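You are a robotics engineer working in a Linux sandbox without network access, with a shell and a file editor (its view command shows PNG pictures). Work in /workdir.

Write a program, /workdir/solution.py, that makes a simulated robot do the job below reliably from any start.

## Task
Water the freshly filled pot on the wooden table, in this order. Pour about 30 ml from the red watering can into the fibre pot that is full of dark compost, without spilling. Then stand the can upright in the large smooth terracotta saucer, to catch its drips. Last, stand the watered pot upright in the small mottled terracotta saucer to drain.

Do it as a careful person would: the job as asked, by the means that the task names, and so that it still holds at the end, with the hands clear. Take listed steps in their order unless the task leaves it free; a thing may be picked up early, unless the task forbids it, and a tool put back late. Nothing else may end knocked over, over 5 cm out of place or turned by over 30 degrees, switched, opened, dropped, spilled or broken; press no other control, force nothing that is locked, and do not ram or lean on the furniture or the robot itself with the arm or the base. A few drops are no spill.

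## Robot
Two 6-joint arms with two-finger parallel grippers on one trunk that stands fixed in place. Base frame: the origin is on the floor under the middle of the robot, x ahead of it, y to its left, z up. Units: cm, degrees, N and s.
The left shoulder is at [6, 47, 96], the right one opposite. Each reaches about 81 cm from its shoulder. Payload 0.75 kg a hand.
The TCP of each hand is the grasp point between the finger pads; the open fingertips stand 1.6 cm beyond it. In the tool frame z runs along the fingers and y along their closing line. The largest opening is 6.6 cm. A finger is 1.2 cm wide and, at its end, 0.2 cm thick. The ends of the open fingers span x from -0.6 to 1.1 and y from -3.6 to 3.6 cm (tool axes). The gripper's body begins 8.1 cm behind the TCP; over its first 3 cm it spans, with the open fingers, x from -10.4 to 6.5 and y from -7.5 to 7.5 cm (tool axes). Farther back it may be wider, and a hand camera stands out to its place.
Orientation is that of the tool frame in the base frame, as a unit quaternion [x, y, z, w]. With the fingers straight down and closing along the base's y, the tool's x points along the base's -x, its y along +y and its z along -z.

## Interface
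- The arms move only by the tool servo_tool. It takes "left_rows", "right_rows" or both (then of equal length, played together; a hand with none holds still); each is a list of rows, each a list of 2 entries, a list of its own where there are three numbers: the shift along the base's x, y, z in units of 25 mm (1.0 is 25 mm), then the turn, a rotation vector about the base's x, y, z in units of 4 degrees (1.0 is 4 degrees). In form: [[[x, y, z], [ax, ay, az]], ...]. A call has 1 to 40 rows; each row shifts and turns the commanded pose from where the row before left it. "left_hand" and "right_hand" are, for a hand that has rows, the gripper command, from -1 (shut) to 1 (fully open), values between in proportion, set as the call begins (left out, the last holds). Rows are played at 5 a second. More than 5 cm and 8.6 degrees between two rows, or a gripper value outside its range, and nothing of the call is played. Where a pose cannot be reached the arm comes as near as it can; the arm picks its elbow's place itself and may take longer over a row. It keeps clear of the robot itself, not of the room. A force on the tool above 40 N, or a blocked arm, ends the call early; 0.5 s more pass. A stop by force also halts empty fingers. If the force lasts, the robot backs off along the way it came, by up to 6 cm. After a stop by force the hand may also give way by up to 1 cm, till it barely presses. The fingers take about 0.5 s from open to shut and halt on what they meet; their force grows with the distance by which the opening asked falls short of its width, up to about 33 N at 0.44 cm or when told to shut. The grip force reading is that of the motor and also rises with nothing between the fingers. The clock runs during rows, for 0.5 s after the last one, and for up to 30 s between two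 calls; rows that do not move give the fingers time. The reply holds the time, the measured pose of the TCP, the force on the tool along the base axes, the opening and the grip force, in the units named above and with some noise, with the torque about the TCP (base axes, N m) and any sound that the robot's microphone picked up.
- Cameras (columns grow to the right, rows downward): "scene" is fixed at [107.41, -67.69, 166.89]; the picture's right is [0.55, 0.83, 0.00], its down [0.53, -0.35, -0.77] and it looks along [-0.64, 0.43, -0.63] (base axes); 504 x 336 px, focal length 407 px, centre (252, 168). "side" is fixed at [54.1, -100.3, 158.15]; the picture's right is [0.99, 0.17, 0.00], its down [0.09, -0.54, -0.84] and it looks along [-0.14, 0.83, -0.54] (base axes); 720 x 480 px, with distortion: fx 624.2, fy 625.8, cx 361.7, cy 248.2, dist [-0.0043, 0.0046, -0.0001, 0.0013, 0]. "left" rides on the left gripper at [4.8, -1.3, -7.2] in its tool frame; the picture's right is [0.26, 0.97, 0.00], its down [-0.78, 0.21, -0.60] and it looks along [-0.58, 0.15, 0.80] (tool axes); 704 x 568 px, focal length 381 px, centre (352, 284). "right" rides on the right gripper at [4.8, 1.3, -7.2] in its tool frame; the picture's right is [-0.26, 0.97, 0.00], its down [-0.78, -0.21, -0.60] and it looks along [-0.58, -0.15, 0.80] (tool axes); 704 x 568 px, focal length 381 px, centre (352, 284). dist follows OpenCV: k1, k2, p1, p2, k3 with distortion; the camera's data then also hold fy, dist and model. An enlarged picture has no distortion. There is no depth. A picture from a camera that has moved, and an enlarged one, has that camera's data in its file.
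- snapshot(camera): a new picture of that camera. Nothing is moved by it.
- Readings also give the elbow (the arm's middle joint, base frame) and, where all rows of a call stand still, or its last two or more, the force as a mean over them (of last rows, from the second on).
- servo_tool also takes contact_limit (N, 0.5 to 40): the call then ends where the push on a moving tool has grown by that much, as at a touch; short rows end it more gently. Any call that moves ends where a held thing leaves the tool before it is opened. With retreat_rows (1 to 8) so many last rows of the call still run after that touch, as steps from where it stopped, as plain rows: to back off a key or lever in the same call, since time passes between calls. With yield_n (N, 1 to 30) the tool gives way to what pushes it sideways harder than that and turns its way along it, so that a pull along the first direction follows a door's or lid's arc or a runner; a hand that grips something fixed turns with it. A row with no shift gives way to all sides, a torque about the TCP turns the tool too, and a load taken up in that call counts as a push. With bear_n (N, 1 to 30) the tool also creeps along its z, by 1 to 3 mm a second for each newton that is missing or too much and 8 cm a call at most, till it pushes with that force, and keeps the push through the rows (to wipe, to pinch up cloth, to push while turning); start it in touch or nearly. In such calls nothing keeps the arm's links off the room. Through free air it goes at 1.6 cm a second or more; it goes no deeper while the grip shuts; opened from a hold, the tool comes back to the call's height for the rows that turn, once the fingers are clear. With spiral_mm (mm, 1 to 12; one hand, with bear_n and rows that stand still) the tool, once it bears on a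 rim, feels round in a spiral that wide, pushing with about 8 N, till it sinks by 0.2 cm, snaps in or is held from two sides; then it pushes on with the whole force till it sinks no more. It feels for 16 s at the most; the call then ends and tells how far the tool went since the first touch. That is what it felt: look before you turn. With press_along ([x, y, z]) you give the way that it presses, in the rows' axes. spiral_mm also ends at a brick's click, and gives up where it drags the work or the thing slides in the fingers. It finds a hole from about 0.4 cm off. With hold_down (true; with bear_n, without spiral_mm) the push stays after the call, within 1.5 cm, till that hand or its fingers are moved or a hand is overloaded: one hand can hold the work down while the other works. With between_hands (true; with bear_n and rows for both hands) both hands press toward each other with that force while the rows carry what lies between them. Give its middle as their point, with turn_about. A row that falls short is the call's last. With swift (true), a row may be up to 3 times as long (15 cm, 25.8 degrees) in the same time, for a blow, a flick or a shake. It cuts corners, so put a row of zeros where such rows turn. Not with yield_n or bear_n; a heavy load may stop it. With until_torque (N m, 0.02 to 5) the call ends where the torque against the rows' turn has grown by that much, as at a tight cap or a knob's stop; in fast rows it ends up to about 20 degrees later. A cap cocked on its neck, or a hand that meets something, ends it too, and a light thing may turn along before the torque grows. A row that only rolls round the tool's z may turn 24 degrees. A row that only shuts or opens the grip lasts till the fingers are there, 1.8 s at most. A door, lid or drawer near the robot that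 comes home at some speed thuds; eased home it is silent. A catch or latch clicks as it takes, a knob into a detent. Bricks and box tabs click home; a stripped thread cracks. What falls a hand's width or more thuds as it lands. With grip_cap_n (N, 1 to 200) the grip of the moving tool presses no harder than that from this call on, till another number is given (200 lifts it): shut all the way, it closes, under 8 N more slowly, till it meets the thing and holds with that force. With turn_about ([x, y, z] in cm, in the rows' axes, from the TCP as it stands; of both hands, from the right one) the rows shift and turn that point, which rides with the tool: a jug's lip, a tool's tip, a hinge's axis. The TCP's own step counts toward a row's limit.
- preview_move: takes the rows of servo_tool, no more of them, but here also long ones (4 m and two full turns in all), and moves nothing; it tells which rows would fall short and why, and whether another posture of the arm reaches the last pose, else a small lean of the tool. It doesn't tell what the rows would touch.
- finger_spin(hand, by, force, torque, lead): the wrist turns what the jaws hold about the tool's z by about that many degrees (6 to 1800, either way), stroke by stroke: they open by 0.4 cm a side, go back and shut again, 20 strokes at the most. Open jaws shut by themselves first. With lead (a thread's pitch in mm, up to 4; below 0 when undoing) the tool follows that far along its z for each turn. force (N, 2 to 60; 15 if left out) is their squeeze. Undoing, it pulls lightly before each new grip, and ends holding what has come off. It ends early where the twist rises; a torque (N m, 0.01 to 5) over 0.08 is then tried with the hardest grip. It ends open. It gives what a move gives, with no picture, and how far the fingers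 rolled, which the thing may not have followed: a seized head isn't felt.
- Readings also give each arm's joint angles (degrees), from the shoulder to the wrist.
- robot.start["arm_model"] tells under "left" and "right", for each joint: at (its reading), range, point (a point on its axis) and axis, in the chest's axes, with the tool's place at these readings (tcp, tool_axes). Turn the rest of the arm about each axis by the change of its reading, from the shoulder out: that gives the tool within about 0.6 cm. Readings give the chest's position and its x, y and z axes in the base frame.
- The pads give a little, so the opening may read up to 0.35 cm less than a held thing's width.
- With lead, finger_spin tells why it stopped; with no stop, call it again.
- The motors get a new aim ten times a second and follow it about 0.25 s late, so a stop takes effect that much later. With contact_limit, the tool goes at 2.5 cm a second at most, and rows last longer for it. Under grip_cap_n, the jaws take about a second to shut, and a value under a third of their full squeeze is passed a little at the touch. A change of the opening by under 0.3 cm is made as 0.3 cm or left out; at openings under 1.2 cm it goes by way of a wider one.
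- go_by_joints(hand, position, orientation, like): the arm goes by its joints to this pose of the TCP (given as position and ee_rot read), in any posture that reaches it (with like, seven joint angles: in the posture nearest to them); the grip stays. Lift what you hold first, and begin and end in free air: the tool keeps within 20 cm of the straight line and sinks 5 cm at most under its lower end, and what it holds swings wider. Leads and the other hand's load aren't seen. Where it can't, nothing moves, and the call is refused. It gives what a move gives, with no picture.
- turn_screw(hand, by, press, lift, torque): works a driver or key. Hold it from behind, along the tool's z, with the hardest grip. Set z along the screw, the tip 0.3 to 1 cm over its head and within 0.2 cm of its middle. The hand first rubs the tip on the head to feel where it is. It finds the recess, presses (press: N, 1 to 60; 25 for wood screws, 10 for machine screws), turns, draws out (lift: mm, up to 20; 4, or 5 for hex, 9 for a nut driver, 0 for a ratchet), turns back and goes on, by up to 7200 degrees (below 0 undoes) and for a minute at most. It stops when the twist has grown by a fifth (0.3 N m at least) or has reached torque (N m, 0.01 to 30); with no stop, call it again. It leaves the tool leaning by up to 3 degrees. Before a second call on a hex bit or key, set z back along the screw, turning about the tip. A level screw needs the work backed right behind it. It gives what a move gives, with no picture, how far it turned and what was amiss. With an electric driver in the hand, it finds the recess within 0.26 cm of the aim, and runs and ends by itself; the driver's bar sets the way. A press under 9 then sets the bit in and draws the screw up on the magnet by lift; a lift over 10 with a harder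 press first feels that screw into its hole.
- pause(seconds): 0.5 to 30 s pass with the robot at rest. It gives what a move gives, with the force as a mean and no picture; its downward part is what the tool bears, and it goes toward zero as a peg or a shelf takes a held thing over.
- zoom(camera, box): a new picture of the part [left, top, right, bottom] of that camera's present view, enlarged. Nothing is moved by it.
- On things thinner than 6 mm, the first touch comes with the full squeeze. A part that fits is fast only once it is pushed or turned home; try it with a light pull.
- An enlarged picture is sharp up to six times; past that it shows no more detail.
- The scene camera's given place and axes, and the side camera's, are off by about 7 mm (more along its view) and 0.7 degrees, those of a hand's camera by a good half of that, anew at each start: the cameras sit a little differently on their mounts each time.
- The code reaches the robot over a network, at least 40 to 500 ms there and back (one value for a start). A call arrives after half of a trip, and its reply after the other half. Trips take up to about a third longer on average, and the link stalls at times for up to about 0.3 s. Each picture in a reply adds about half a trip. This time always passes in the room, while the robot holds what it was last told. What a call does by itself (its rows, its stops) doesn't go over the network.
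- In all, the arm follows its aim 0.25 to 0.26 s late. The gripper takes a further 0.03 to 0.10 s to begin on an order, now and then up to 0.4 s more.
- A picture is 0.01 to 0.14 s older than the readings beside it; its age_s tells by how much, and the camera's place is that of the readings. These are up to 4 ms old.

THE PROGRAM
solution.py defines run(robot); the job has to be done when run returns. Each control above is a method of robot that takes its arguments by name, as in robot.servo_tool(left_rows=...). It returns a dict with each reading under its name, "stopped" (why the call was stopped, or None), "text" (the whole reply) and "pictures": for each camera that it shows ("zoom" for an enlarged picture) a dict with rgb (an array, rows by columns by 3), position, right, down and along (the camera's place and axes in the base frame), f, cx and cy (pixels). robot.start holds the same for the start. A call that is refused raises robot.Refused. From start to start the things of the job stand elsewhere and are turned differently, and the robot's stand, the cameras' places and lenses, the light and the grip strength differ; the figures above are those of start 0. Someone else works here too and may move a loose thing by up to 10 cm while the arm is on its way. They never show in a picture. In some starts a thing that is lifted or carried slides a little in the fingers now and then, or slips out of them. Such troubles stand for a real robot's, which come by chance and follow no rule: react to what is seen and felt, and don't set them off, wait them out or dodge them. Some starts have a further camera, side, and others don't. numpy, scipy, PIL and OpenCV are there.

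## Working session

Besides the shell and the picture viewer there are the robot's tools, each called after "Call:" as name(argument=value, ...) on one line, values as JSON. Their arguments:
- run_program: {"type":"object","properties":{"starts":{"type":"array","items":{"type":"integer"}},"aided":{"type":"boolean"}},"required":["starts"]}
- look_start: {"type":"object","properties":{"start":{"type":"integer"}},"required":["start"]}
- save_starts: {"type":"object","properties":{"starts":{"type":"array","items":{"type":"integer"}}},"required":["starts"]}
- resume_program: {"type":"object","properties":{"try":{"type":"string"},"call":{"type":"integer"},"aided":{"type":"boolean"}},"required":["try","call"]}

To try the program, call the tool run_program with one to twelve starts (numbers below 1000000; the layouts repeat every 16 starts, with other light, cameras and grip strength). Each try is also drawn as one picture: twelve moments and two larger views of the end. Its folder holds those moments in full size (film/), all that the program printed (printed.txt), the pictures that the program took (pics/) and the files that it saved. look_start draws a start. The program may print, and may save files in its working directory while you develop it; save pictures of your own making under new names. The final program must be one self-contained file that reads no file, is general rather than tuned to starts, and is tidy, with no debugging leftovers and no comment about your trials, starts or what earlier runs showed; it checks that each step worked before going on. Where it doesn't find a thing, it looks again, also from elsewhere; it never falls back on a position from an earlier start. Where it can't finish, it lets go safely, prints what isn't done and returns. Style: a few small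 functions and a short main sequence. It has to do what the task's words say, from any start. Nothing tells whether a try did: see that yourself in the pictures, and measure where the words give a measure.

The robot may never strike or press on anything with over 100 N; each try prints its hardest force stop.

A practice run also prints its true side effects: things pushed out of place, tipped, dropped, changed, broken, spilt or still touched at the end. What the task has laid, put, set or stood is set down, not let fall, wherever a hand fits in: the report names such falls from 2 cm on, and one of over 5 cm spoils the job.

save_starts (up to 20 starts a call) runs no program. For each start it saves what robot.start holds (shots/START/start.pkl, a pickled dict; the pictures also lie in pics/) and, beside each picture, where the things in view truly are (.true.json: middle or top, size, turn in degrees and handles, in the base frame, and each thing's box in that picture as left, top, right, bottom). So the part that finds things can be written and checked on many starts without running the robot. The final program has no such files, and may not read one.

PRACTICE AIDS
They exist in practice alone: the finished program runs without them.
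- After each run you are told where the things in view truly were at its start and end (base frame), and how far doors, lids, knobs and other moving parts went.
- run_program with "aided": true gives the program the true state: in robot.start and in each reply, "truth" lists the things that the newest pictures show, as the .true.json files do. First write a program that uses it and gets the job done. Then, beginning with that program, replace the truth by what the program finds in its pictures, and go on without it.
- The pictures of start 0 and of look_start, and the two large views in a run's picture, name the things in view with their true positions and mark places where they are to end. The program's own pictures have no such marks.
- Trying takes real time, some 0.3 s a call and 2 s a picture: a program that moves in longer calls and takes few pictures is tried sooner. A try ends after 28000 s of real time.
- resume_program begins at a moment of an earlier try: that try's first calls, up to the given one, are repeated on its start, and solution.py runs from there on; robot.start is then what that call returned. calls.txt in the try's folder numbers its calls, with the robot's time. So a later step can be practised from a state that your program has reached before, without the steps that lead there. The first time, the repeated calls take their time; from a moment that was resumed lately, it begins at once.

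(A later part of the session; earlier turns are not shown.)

View /workdir/my/a.png

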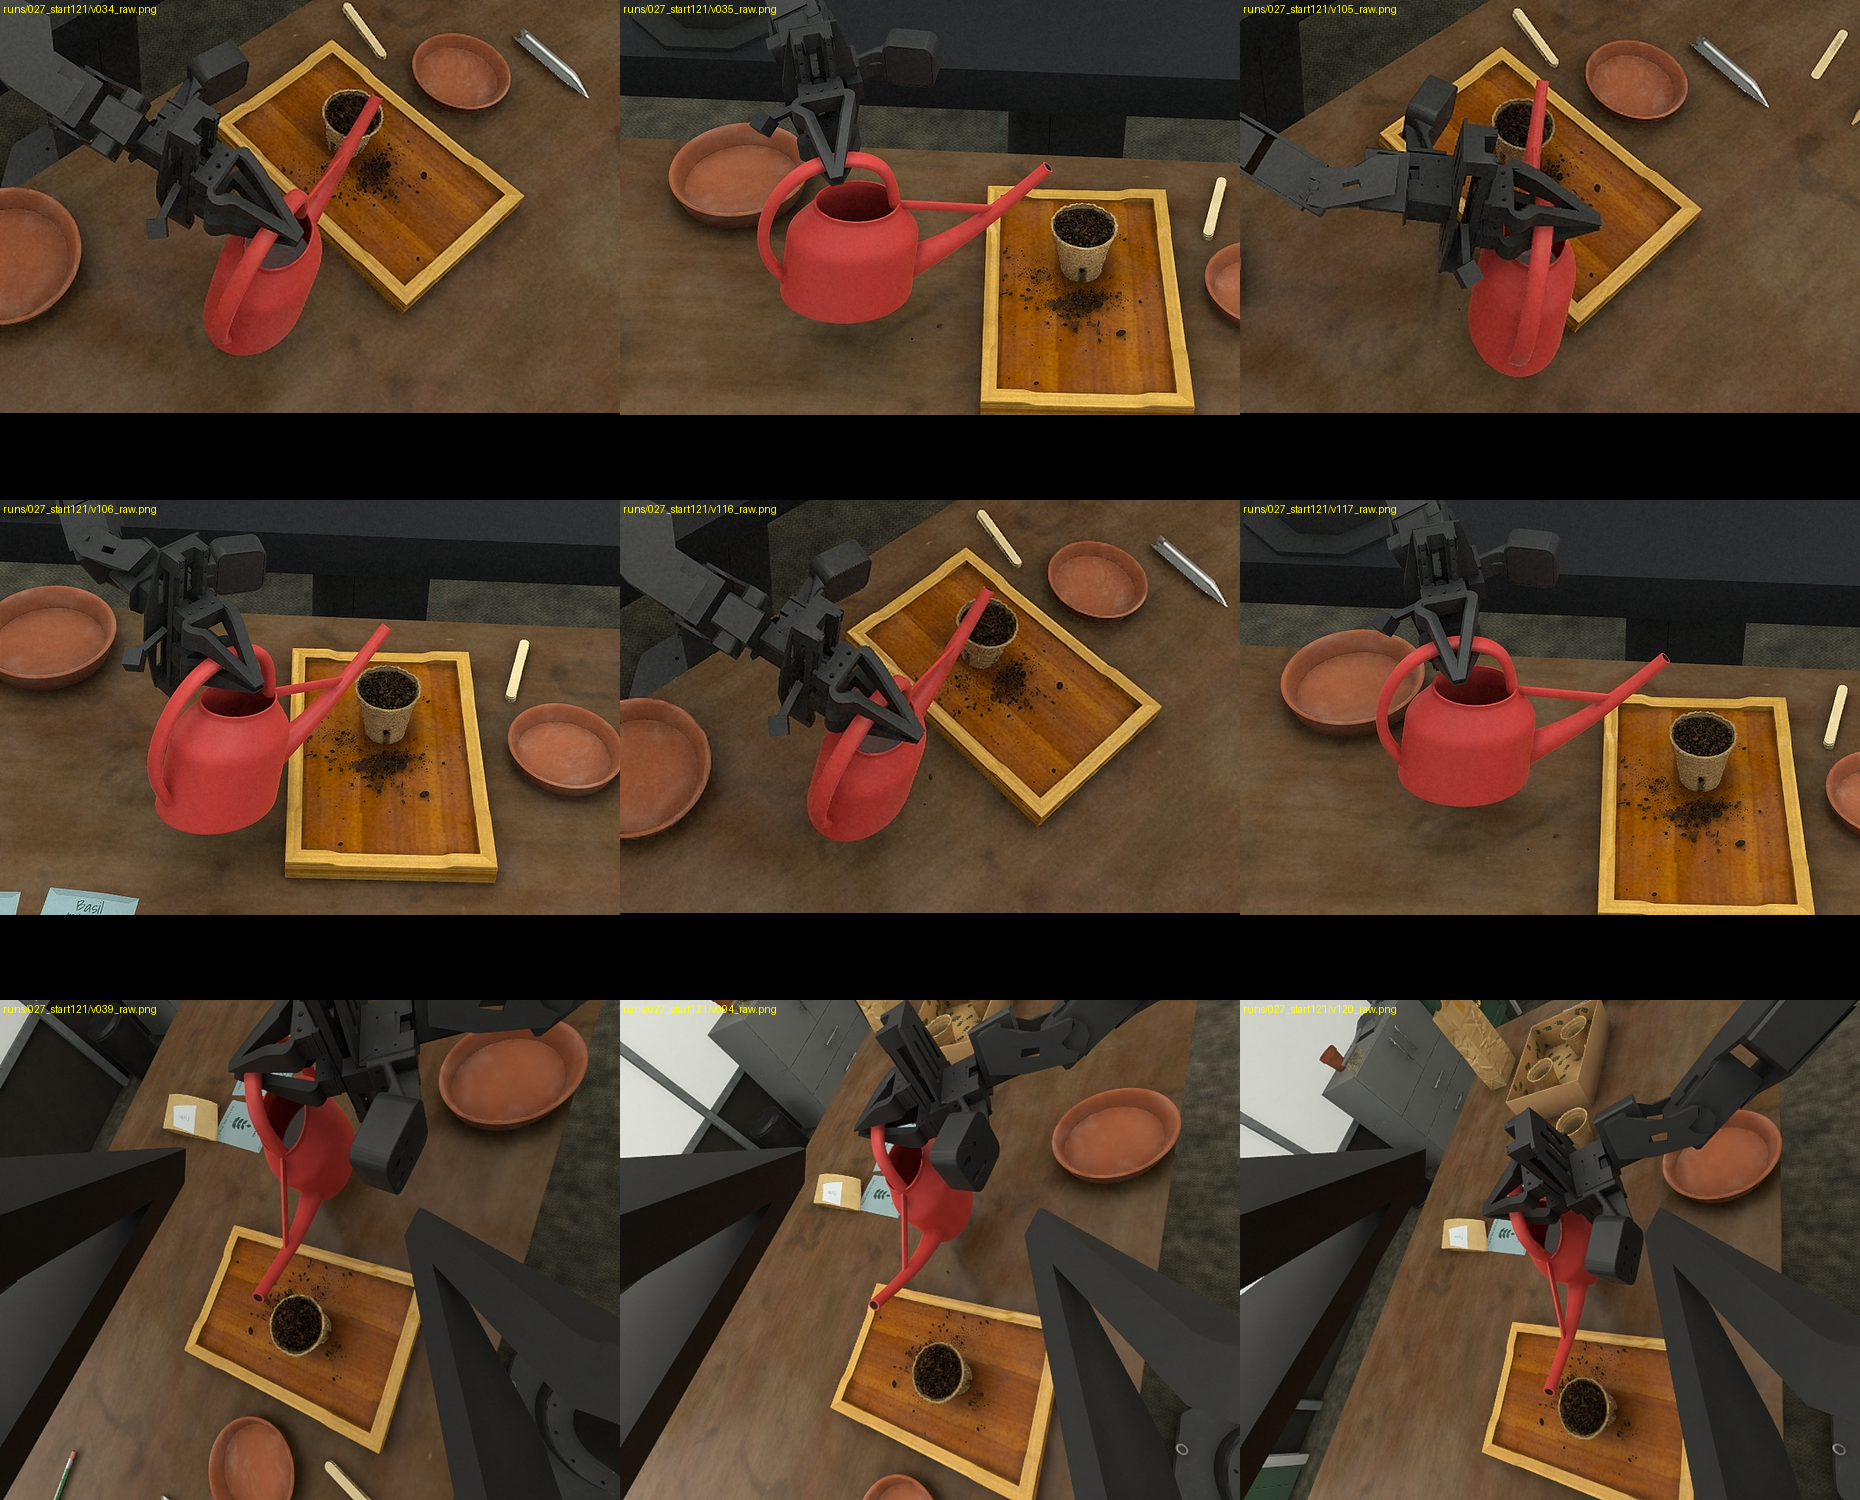

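```bash
cd /workdir && wc -l src/*.py && cat mk.sh && cat src/a_geo.py src/b_things.py
```

```text
  112 src/a_geo.py
   88 src/b_things.py
  283 src/c_see.py
  203 src/d_arm.py
  174 src/e_plan.py
  430 src/f_job.py
 1290 total
#!/bin/sh
cd /workdir; cat src/*.py > solution.py; [ "$1" = final ] || sed "s/@ONLY@/$1/" dev/dbg.py >> solution.py; python3 -m py_compile solution.py
"""Water the filled pot, then stand the can and the pot in their saucers.

The right arm handles the can and the left arm the pot. The arms' readings are
too coarse for fine work, so each hand finds its grasp with its own camera, and
the free hand's camera watches the pour and the setting down. The amount poured
is read from the waterline inside the can.

Lengths are in cm, angles in degrees; poses are 4 x 4 matrices in the base frame.
"""
import collections
import contextlib
import functools

import cv2
import numpy as np
from scipy.interpolate import CubicSpline
from scipy.ndimage import map_coordinates
from scipy.optimize import brentq, minimize
from scipy.spatial.transform import Rotation

DOSE, DOSE_SLACK = 30.0, 2.0        # ml to pour, and how much less will do
TABLE = 85.0                        # height of the table top
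WORK_AREA = np.array([[25, -55], [90, 50]])
SURVEY = [(52, y) for y in (10, -20, 28, -5, -35)]   # spots that a hand may look at in search of a thing
UP = np.array([0, 0, 1.0])


class Setback(Exception):
    """A step did not work; it may be tried again."""


# ---------------------------------------------------------------- geometry

def unit(v):
    v = np.asarray(v, float)
    return v / np.linalg.norm(v, axis=-1, keepdims=True)


def pose(axes, place=(0, 0, 0)):
    T = np.eye(4)
    T[:3, :3], T[:3, 3] = axes, place
    return T


def shift(x=0.0, y=0.0, z=0.0):
    return pose(np.eye(3), (x, y, z))


def turn(x=0.0, y=0.0, z=0.0):
    return pose(cv2.Rodrigues(np.radians([x, y, z]))[0])


def inv(T):
    return pose(T[:3, :3].T, -T[:3, :3].T @ T[:3, 3])


def carry(T, points):
    """Points given in the frame T, expressed in the frame that T is given in."""
    return np.asarray(points, float) @ T[:3, :3].T + T[:3, 3]


def step_between(A, B):
    """The shift and the rotation vector that take pose A to pose B."""
    return B[:3, 3] - A[:3, 3], Rotation.from_matrix(B[:3, :3] @ A[:3, :3].T).as_rotvec(degrees=True)


def stepped(T, move, spin):
    return pose(turn(*spin)[:3, :3] @ T[:3, :3], T[:3, 3] + move)


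def distance(A, B):
    return np.linalg.norm(A[:3, 3] - B[:3, 3])


def near(A, B, cm, degrees):
    return distance(A, B) < cm and np.linalg.norm(step_between(A, B)[1]) < degrees


def heading(T):
    return np.degrees(np.arctan2(T[1, 0], T[0, 0]))


def lean(T, up=UP):
    return np.degrees(np.arccos(np.clip(T[:3, 2] @ up, -1, 1)))


def axes_from(z, y):
    """Right-handed axes with this z, and y as near to the given one as can be."""
    z = unit(z)
    y = unit(y - z * np.dot(y, z))
    return np.c_[np.cross(y, z), y, z]


def stood_up(T, up):
    """The pose T, turned about its origin till its z is along up."""
    return pose(axes_from(up, T[:3, 1]), T[:3, 3])


def oval(a, b, z, count=12):
    t = np.linspace(0, 2 * np.pi, count, endpoint=False)
    return np.c_[a * np.cos(t), b * np.sin(t), np.full(count, z)]


def placed(T, balls):
    return np.c_[carry(T, balls[:, :3]), balls[:, 3]]


def gap(a, b):
    """The least distance between two sets of balls (x, y, z, radius)."""
    return (np.linalg.norm(a[:, None, :3] - b[:, :3], axis=2) - a[:, None, 3] - b[:, 3]).min()


# ---------------------------------------------------------------- shapes of the things

def lathe(profile, per_cm=1.0):
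    """A surface grid of level ovals; the profile's rows are (z, half length[, half width])."""
    rows = np.array(profile, float)
    rows = np.vstack([np.linspace(a, b, 1 + int(per_cm * (b[0] - a[0])), endpoint=False)
                      for a, b in zip(rows, rows[1:])] + [rows[-1]])
    return np.array([oval(row[1], row[-1], row[0], 48) for row in rows])


def tube(knots, count):
    """A surface grid along a curve in the xz plane; knots are (x, z, half depth, half width)."""
    curve, s = CubicSpline(range(len(knots)), knots), np.linspace(0, len(knots) - 1, count)
    section = oval(1, 1, 0, 24)
    return np.array([[x, 0, z] + section[:, :1] * a * [-dz, 0, dx] - section[:, 1:2] * [0, b, 0]
                     for (x, z, a, b), (dx, dz) in zip(curve(s), unit(curve(s, 1)[:, :2]))])


def capped(grid):
    """The grid with both ends folded in, so that their edges show in an outline."""
    def fold(end, next_to_it, scale):
        middle = end.mean(0)
        return [middle + (end - middle) * scale + 0.03 * unit(middle - next_to_it.mean(0))]
    return np.concatenate([fold(grid[0], grid[1], 0.9), fold(grid[0], grid[1], 0.97), grid,
                           fold(grid[-1], grid[-2], 0.97), fold(grid[-1], grid[-2], 0.9)])


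def normals(grid):
    along = unit(np.diff(grid, axis=0))
    along = np.concatenate([along[:1], along[1:] + along[:-1], along[-1:]])
    n = unit(np.cross(np.roll(grid, -1, 1) - np.roll(grid, 1, 1), along))
    mid = len(grid) // 2
    return n * np.sign(np.sum(n[mid] * (grid[mid] - grid[mid].mean(0))))


class Thing:
    """A thing's looks, in a frame whose origin is the middle of its foot.

    patch: the surfaces that show its colour; tint: that colour as log red/green and
    log blue/green; rest: the height its foot stands at; balls: its bulk;
    sure: the share of its outline that has to match a picture.
    """

    def __init__(self, name, grids, tint, balls, rest=TABLE, patch=None, sure=0.6):
        self.name, self.tint, self.rest, self.sure = name, np.array(tint), rest, sure
        self.grids, self.normals, self.patch = grids, [normals(grid) for grid in grids], patch or grids
        self.balls = np.array(balls, float)
        points = np.concatenate([grid.reshape(-1, 3) for grid in grids])
        low, high = points.min(0), points.max(0)
        self.middle, self.size = (low + high) / 2, high - low


CAN_BODY = np.array([[0, 5.62, 3.75], [0.15, 5.89, 4.05], [0.5, 5.99, 4.13], [2, 5.92, 4.08], [6, 5.79, 4.0],
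                     [7.2, 5.74, 3.98], [8, 5.56, 3.84], [9, 4.87, 3.38], [10, 4.15, 2.88],
                     [10.52, 3.84, 2.7], [11.03, 3.71, 2.59], [11.16, 3.69, 2.58]])
CAN_HANDLE = [[3.38, 10.53, 0.45, 0.68], [2.69, 13.07, 0.5, 0.77], [1.38, 15.18, 0.51, 0.75],
              [-1.0, 16.02, 0.57, 0.72], [-3.68, 15.51, 0.53, 0.74], [-5.9, 13.63, 0.5, 0.78],
              [-7.36, 10.6, 0.51, 0.76], [-7.73, 7.19, 0.5, 0.77], [-7.03, 4.41, 0.52, 0.75],
              [-5.71, 2.31, 0.54, 0.76]]
CAN_SPOUT = [[5.09, 2.94, 1.71, 1.32], [9.0, 5.61, 1.01, 0.91], [12.07, 8.54, 0.75, 0.72],
             [14.67, 11.69, 0.59, 0.59], [16.5, 14.12, 0.57, 0.56]]
CAN_STRUT = [[3.4, 10.56, 0.5, 0.23], [11.71, 9.37, 0.51, 0.23]]
CAN_LIP = np.array([16.9, 0, 13.85])        # where the water leaves the spout
CAN_MOUTH = 11.1                            # height of the filling hole
CAN = Thing('watering can',
            [capped(lathe(CAN_BODY, 0.6)), tube(CAN_HANDLE, 37), capped(tube(CAN_SPOUT, 21)), tube(CAN_STRUT, 12)],
            (1.05, -0.11),
            [[-2.3, 0, 3.5, 4.6], [2.3, 0, 3.5, 4.6], [0, 0, 8, 4.6], [-6.5, 0, 7, 2.5], [-6, 0, 12, 2.3],
             [-2, 0, 14.5, 2.3], [2, 0, 13.5, 2.3], [8.5, 0, 6, 2.6], [11.5, 0, 8.5, 1.8], [14, 0, 11, 1.6],
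             [16, 0, 13.5, 1.3]])

POT_WALL = [[0, 1.88], [0.3, 2.05], [4.2, 2.69], [4.6, 2.85], [5.4, 3.02], [5.7, 3.12], [5.9, 3.1]]
POT_TOP, POT_MOUTH = 5.85, 2.84
POT = Thing('filled pot', [capped(lathe(POT_WALL, 3))], (0.31, -0.36), [[0, 0, 2, 2.8], [0, 0, 4.2, 3.4]],
            rest=TABLE + 1.5, patch=[lathe([[5.6, 2.5], [5.7, 1.6], [5.8, 0.7]])], sure=0.48)

SAUCER_WALL = np.array([[0, 6.3], [0.2, 6.5], [2.3, 7.35], [2.55, 7.5], [2.72, 7.45], [2.8, 7.3]])
SAUCER_FLOOR = 0.28                         # height of the floor, as a share of the saucer's height
LARGE_SAUCER, SMALL_SAUCER = (
    Thing(name, [capped(lathe(SAUCER_WALL * scale, 2))], (0.51, -0.39), np.c_[oval(6, 6, 1) * scale, [2] * 12],
          patch=[lathe(np.array([[2.5, 7], [2.55, 5], [2.6, 2.5]]) * scale)], sure=0.45)
    for name, scale in (('large saucer', 1.004), ('small saucer', 0.752)))

FINGER = np.array([[[x, y, z] for x in xs for y in (0, depth)]     # sections; y counts from its inner face
                   for xs, depth, z in (((-0.25, 0.9), 0.15, 1.7), ((-2.3, 2.2), 3.1, -5.5))])
FINGER_END = np.array([[1.15, 4.05, 0.0], [0.82, 3.3, 1.6], [-0.16, 3.27, 1.6], [-0.5, 3.27, 0.0]])
```

```bash
cd /workdir && cat src/c_see.py
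```

```text
# ---------------------------------------------------------------- seeing

class View:
    """A picture together with its camera."""

    def __init__(self, picture):
        self.axes = np.array([picture[key] for key in ('right', 'down', 'along')], float)
        self.eye = np.array(picture['position'], float)
        self.f, self.centre = picture['f'], np.array([picture['cx'], picture['cy']])
        self.rgb = cv2.GaussianBlur(np.asarray(picture['rgb'], np.float32), (0, 0), 0.7)
        self.shape = self.rgb.shape[:2]
        logs = np.log(cv2.GaussianBlur(self.rgb, (0, 0), 0.7) + 6)
        self.light, self.tint = logs[..., 1], logs[..., ::2] - logs[..., 1:2]
        self.grey, self.hidden = self.off_tint((0, 0)) < 0.22, np.zeros(self.shape, bool)

    def depth(self, points):
        return (points - self.eye) @ self.axes[2]

    def project(self, points):
        p = (points - self.eye) @ self.axes.T
        return self.centre + self.f * p[..., :2] / np.maximum(p[..., 2:], 0.1)

    def ray(self, pixels):
        p = (np.asarray(pixels) - self.centre) / self.f
        return unit(p @ self.axes[:2] + self.axes[2])

    def at_height(self, pixels, z):
        ray = self.ray(pixels)
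        return self.eye + ray * (z - self.eye[2]) / ray[..., 2:]

    def holds(self, pixels, margin=4):
        return np.all((pixels > margin) & (pixels < np.array(self.shape[::-1]) - margin), axis=-1)

    def cover(self, grids, T):
        """The mask of what the surfaces cover at pose T."""
        mask = np.zeros(self.shape, np.uint8)
        for grid in grids:
            pixels = np.round((np.clip(self.project(carry(T, grid)), -9e3, 9e3) - 0.5) * 8).astype(np.int32)
            for i in range(len(grid) - 1):
                cv2.fillConvexPoly(mask, cv2.convexHull(pixels[i:i + 2].reshape(-1, 2)), 1, 8, 3)
        return mask

    def off_tint(self, tint):
        return np.linalg.norm(self.tint - np.float32(tint), axis=2)

    def coloured(self, thing):
        """The mask of what has the thing's colour."""
        if thing is CAN:
            return self.tint.sum(2) > 0.55
        if thing is POT:
            smooth = cv2.blur(self.tint, (3, 3))
            return (self.light < 3.85) & (smooth[..., 0] - smooth[..., 1] > 0.25) & (smooth[..., 0] < 0.6)
        return (self.off_tint(thing.tint) < 0.15) & (self.light > 3.8)


def sample(layer, pixels):
    return map_coordinates(layer, [pixels[..., 1] - 0.5, pixels[..., 0] - 0.5], order=1, mode='nearest')


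def on_picture(view, points, outward):
    """The points' pixels, and the outward directions there."""
    return view.project(points), unit(outward @ view.axes[:2].T)


def outline(view, thing, T):
    """Points of the thing's outline at pose T, and the surface normals there."""
    eye, found = carry(inv(T), view.eye), []
    for grid, n in zip(thing.grids, thing.normals):
        data = np.dstack([grid, n, np.sum(n * (grid - eye), 2)])
        for a, b in ((data, np.roll(data, -1, 1)), (data[:-1], data[1:])):
            grazing = a[..., 6] * b[..., 6] < 0
            a, b = a[grazing], b[grazing]
            found.append(a + (b - a) * a[:, 6:] / (a[:, 6:] - b[:, 6:]))
    found = np.concatenate(found)
    points, outward = carry(T, found[:, :3]), found[:, 3:6] @ T[:3, :3].T
    pixels, n = on_picture(view, points, outward)
    free = sample(view.cover(thing.grids, T), pixels + 2.5 * n) == 0
    return points[free], outward[free]


def line_edge(view, points):
    """A line's points, and its normals across the view, to the right of the way it runs."""
    return points, unit(np.cross(points - view.eye, np.gradient(points, axis=0)))


def near_rim(view, T):
    """The pot's rim where it cuts off the view of the compost."""
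    points, outward = line_edge(view, carry(T, oval(POT_MOUTH, POT_MOUTH, POT_TOP, 60)))
    front = np.sum(unit(points - points.mean(0)) * unit(view.eye - points), 1) > -0.1
    return points[front], outward[front]


def finger_ends(view, T):
    """The edges of the open fingers' ends, for the tool at pose T."""
    lines = [line_edge(view, carry(T, np.linspace(a, b, 14)[1:-1][::side] * [1, side, 1]))
             for a, b in zip(FINGER_END, FINGER_END[1:]) for side in (1, -1)]
    return tuple(np.concatenate(part) for part in zip(*lines))


def contours(view, thing, T):
    """The thing's kinds of edge: where they lie at a pose, and a layer that falls outward across them."""
    whole = functools.partial(outline, view, thing)
    hidden = view.hidden if thing is CAN else view.hidden | view.coloured(CAN)
    blind = np.where(cv2.dilate(np.uint8(hidden), np.ones((5, 5))), np.nan, 0)
    if thing is CAN:
        return [(whole, blind + view.rgb @ np.float32([1, -2, 1]))]
    if thing is POT:
        wall = (view.cover(POT.grids, T) > view.cover(POT.patch, T)) & (view.light > 3.6) & ~view.grey & ~hidden
        tint = np.median(view.tint[wall], 0) if wall.any() else POT.tint
        return [(whole, blind - 200 * view.off_tint(tint)), (functools.partial(near_rim, view), blind - 60 * view.light)]
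    shine = cv2.GaussianBlur(cv2.dilate(view.rgb[..., 0], np.ones((7, 7))), (0, 0), 3) + 20
    return [(whole, blind + cv2.GaussianBlur(view.rgb @ np.float32([200, -320, 80]), (0, 0), 0.7) / shine)]


def edge_offsets(layer, pixels, n, reach):
    """How far along n the layer falls most steeply, and whether that is a clear edge."""
    s = np.arange(-reach - 1, reach + 1.01, 0.5)
    values = sample(layer, pixels[:, None] + s[:, None] * n[:, None])
    fall, s = np.nan_to_num(values[:, :-4] - values[:, 4:]) / 2, s[2:-2]
    best = np.argmax(fall * np.exp(-0.5 * (s / reach) ** 2), 1)
    inner = np.clip(best, 1, len(s) - 2)
    a, b, c = (fall[np.arange(len(best)), inner + k] for k in (-1, 0, 1))
    fine = np.clip(0.5 * (a - c) / np.minimum(a - 2 * b + c, -1e-6), -1, 1)
    return s[inner] + 0.5 * fine, (b > 5) & (best == inner)


def edge_misfit(view, kinds, T, reach):
    """For each edge point: its offset in pixels, that offset's slope against a move of the pose,
    whether a clear edge was found, and whether anything stands in the way."""
    parts = []
    for where, layer in kinds:
        points, outward = where(T)
        pixels, n = on_picture(view, points, outward)
        offset, clear = edge_offsets(layer, pixels, n, reach)
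        slope = np.stack([np.sum((view.project(points + 0.01 * e) - pixels) * n, 1) * 100 for e in np.eye(3)], 1)
        inside = view.holds(pixels)
        blocked = ~inside | np.isnan(sample(layer, pixels)) | (sample(np.uint8(view.grey), pixels - 2 * n) > 0)
        parts.append((offset, np.c_[slope, np.radians(np.cross(points - T[:3, 3], slope))], clear & inside, blocked))
    return (np.concatenate(part) for part in zip(*parts))


def fit_edges(view, kinds, guess, slack, px_per_cm):
    """The pose at which the edges match the picture, and the share of them that do.

    slack: how far x, y, z and the turns about them may well be from the guess.
    """
    T, stiffness = guess, 1 / np.array(slack) ** 2
    for reach in np.maximum(np.array([1.2, 0.9, 0.6, 0.45, 0.3, 0.2, 0.15, 0.15]) * px_per_cm, 2.5).round():
        offset, slope, clear, blocked = edge_misfit(view, kinds, T, reach)
        if clear.sum() < 12:
            return guess, 0.0
        weight = clear / (1 + (offset / (0.3 * reach)) ** 2) / (0.5 * reach) ** 2
        change = np.linalg.solve(slope.T @ (slope * weight[:, None]) + np.diag(stiffness),
                                 slope.T @ (weight * offset) + stiffness * np.concatenate(step_between(T, guess)))
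        T = stepped(T, change[:3], change[3:])
    matched = clear & (abs(offset) < max(1.2, 0.08 * px_per_cm))
    return T, matched.sum() / max(np.sum(matched | ~blocked), 0.4 * len(offset))


def fit(view, thing, guess, slack):
    if not view.cover(thing.patch, guess).any():
        return guess, 0.0
    px_per_cm = view.f / max(np.linalg.norm(carry(guess, thing.middle) - view.eye), 8)
    return fit_edges(view, contours(view, thing, guess), guess, slack, px_per_cm)


def slide_onto(view, thing, T, reach, rise):
    """Pose T shifted, by up to reach on the level and rise in height, till the thing's colour fills it
    and does not spill over; and how well it then does, up to 1."""
    inside = carry(T, np.concatenate([grid.reshape(-1, 3) for grid in thing.patch]))
    if thing is POT:
        outside = carry(T, oval(POT_MOUTH + 0.35, POT_MOUTH + 0.35, POT_TOP, 60))
    else:
        points, outward = outline(view, thing, T)
        inside = np.vstack([inside[::len(inside) // len(points) + 1], points - 0.3 * outward])
        outside = points + 0.6 * outward
    inside, outside = (p[::len(p) // 120 + 1] for p in (inside, outside))
    field = np.pad(np.where(view.hidden, 0, 2.0 * view.coloured(thing) - 1), 1)

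    def colour(points):
        pixels = np.clip(view.project(points) + 1, 0, np.array(field.shape[::-1]) - 1).astype(int)
        return field[pixels[..., 1], pixels[..., 0]].mean(1)
    best = np.zeros(3)
    for step, span in ((1, reach), (0.33, 1)):
        level, height = (np.arange(-int(limit / step), int(limit / step) + 1) * step for limit in (span, min(span, rise)))
        shifts = best + np.stack(np.meshgrid(level, level, height), -1).reshape(-1, 3)
        scores = 0.6 * colour(inside + shifts[:, None]) - 0.4 * colour(outside + shifts[:, None])
        best = shifts[np.argmax(scores - 0.008 * np.linalg.norm(shifts * [1, 1, 2], axis=1))]
    return shift(*best) @ T, scores.max()


def guesses(view, thing):
    """Poses on the table at which the thing may stand, the likeliest first."""
    mask, found = np.uint8(view.coloured(thing) & ~view.hidden), []
    _, _, stats, centres = cv2.connectedComponentsWithStats(cv2.morphologyEx(mask, cv2.MORPH_OPEN, np.ones((3, 3))))
    height = thing.patch[0][..., 2].mean()
    for area, centre in zip(stats[1:, 4], centres[1:]):
        place = view.at_height(centre, thing.rest + height) - height * UP
        if view.depth(place) < 8 or np.any(place[:2] < WORK_AREA[0]) or np.any(place[:2] > WORK_AREA[1]):
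            continue
        if 0.2 < area / max(view.cover(thing.patch, shift(*place)).sum(), 100) < 3:
            found += [slide_onto(view, thing, shift(*place) @ turn(z=angle), 0.3 * thing.size[0], 0)
                      for angle in (range(0, 360, 15) if thing is CAN else [0])]
    return [T for T, score in sorted(found, key=lambda item: -item[1])[:3] if score > 0.25]


def pot_in_fingers(view, tool, hold):
    """The held pot's pose in the tool frame, by its silhouette; it may have slid or swung from hold.

    A swing that the hand cannot undo and stay off the table is left out: the pot rights itself as it lands.
    """
    core = cv2.erode(view.cover(POT.grids, tool @ hold), np.ones((61, 61))) > 0
    unlike = cv2.GaussianBlur(view.off_tint(np.median(view.tint[core], 0)), (0, 0), 2)
    like = np.where(view.hidden | (view.light < 2.8), 0, np.clip((0.17 - unlike) / 0.04, -1, 1))[::2, ::2]
    rings = np.vstack([oval(0.96 * r, 0.96 * r, z, 36) for z, r in POT_WALL])

    def slipped(slip):
        return shift(*slip[:3]) @ turn(y=10 * slip[3]) @ hold

    def misfit(slip):
        hull = cv2.convexHull(np.int32(4 * view.project(carry(tool @ slipped(slip), rings))))
        return 0.001 * slip @ slip - np.sum(like * cv2.fillConvexPoly(np.zeros(like.shape), hull, 1, 8, 3)) / core.sum()
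    starts = [0.7 * np.eye(5, 4, -1) + [0, 0, 0, swing] for swing in (0, -2, 2)]
    fits = [minimize(misfit, start[0], method='Nelder-Mead', options={'initial_simplex': start, 'xatol': 0.02})
            for start in starts]
    held = slipped(min(fits, key=lambda result: result.fun).x)
    return stepped(held, 0, (0, min(60 - lean(held, -UP), 0), 0))


# ---------------------------------------------------------------- the water in the can

def outside_cavity(points):
    """Above zero for points, in the can's frame, that lie beyond its inner wall."""
    length, width = (np.interp(points[..., 2], CAN_BODY[2:, 0], CAN_BODY[2:, k] - 0.15) for k in (1, 2))
    return np.hypot(points[..., 0] / length, points[..., 1] / width) - 1


CELL = 0.2
CAVITY = np.mgrid[-5.9:6:CELL, -4.1:4.2:CELL, 0.3:10:CELL].reshape(3, -1).T
CAVITY = CAVITY[outside_cavity(CAVITY) < 0]


def volume_below(up, level):
    """The ml that the can holds below a plane given in its own frame."""
    return CELL ** 3 * np.clip((level - CAVITY @ up) / CELL + 0.5, 0, 1).sum()


def tilt_for(volume, head):
    """The tilt at which that much water stands head cm above the lip."""
    def excess(tilt):
        up = turn(y=-tilt)[:3, 2]
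        return volume_below(up, up @ CAN_LIP + head) - volume
    return brentq(excess, 0, 85, xtol=0.02)


def waterline(view, can):
    """Points, in the can's frame, where the water seen through the filling hole meets the far wall."""
    hole = view.cover([lathe([[CAN_MOUTH - 0.1, 3.2, 2.15], [CAN_MOUTH, 3.2, 2.15]])], can)
    handle = cv2.dilate(view.cover(CAN.grids[1:2], can), np.ones((7, 7)))
    water = np.uint8(view.tint[..., 0] < 0.35)
    row, column = np.nonzero((water > cv2.erode(water, np.ones((3, 3)))) & (hole > handle))
    slope = np.gradient(cv2.GaussianBlur(np.float32(water), (0, 0), 2))
    pixels, n = np.c_[column, row] + 0.5, unit(1e-9 - np.c_[slope[1][row, column], slope[0][row, column]])
    offset, clear = edge_offsets(view.rgb @ np.float32([-1, 1, 1]), pixels, n, 3)
    eye = carry(inv(can), view.eye)
    clear &= n @ unit(view.axes[:2] @ can[:3, 1]) * -np.sign(eye[1]) > 0.75
    rays = view.ray(pixels + offset[:, None] * n)[clear] @ can[:3, :3]
    length = (CAN_MOUTH - eye[2]) / rays[:, 2:]
    for half in 10 * 0.5 ** np.arange(14):
        length += half * (outside_cavity(eye + (length + half) * rays) < 0)[:, None]
    return eye + length * rays


def water_volume(view, can, up):
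    """The ml in the can, by its waterline."""
    normal = up @ can[:3, :3]
    heights = waterline(view, can) @ normal
    alike = abs(heights[:, None] - heights) < 0.2
    if alike.sum(1).max(initial=0) < 12:
        raise Setback('the waterline does not show')
    return volume_below(normal, heights[alike[alike.sum(1).argmax()]].mean())
```

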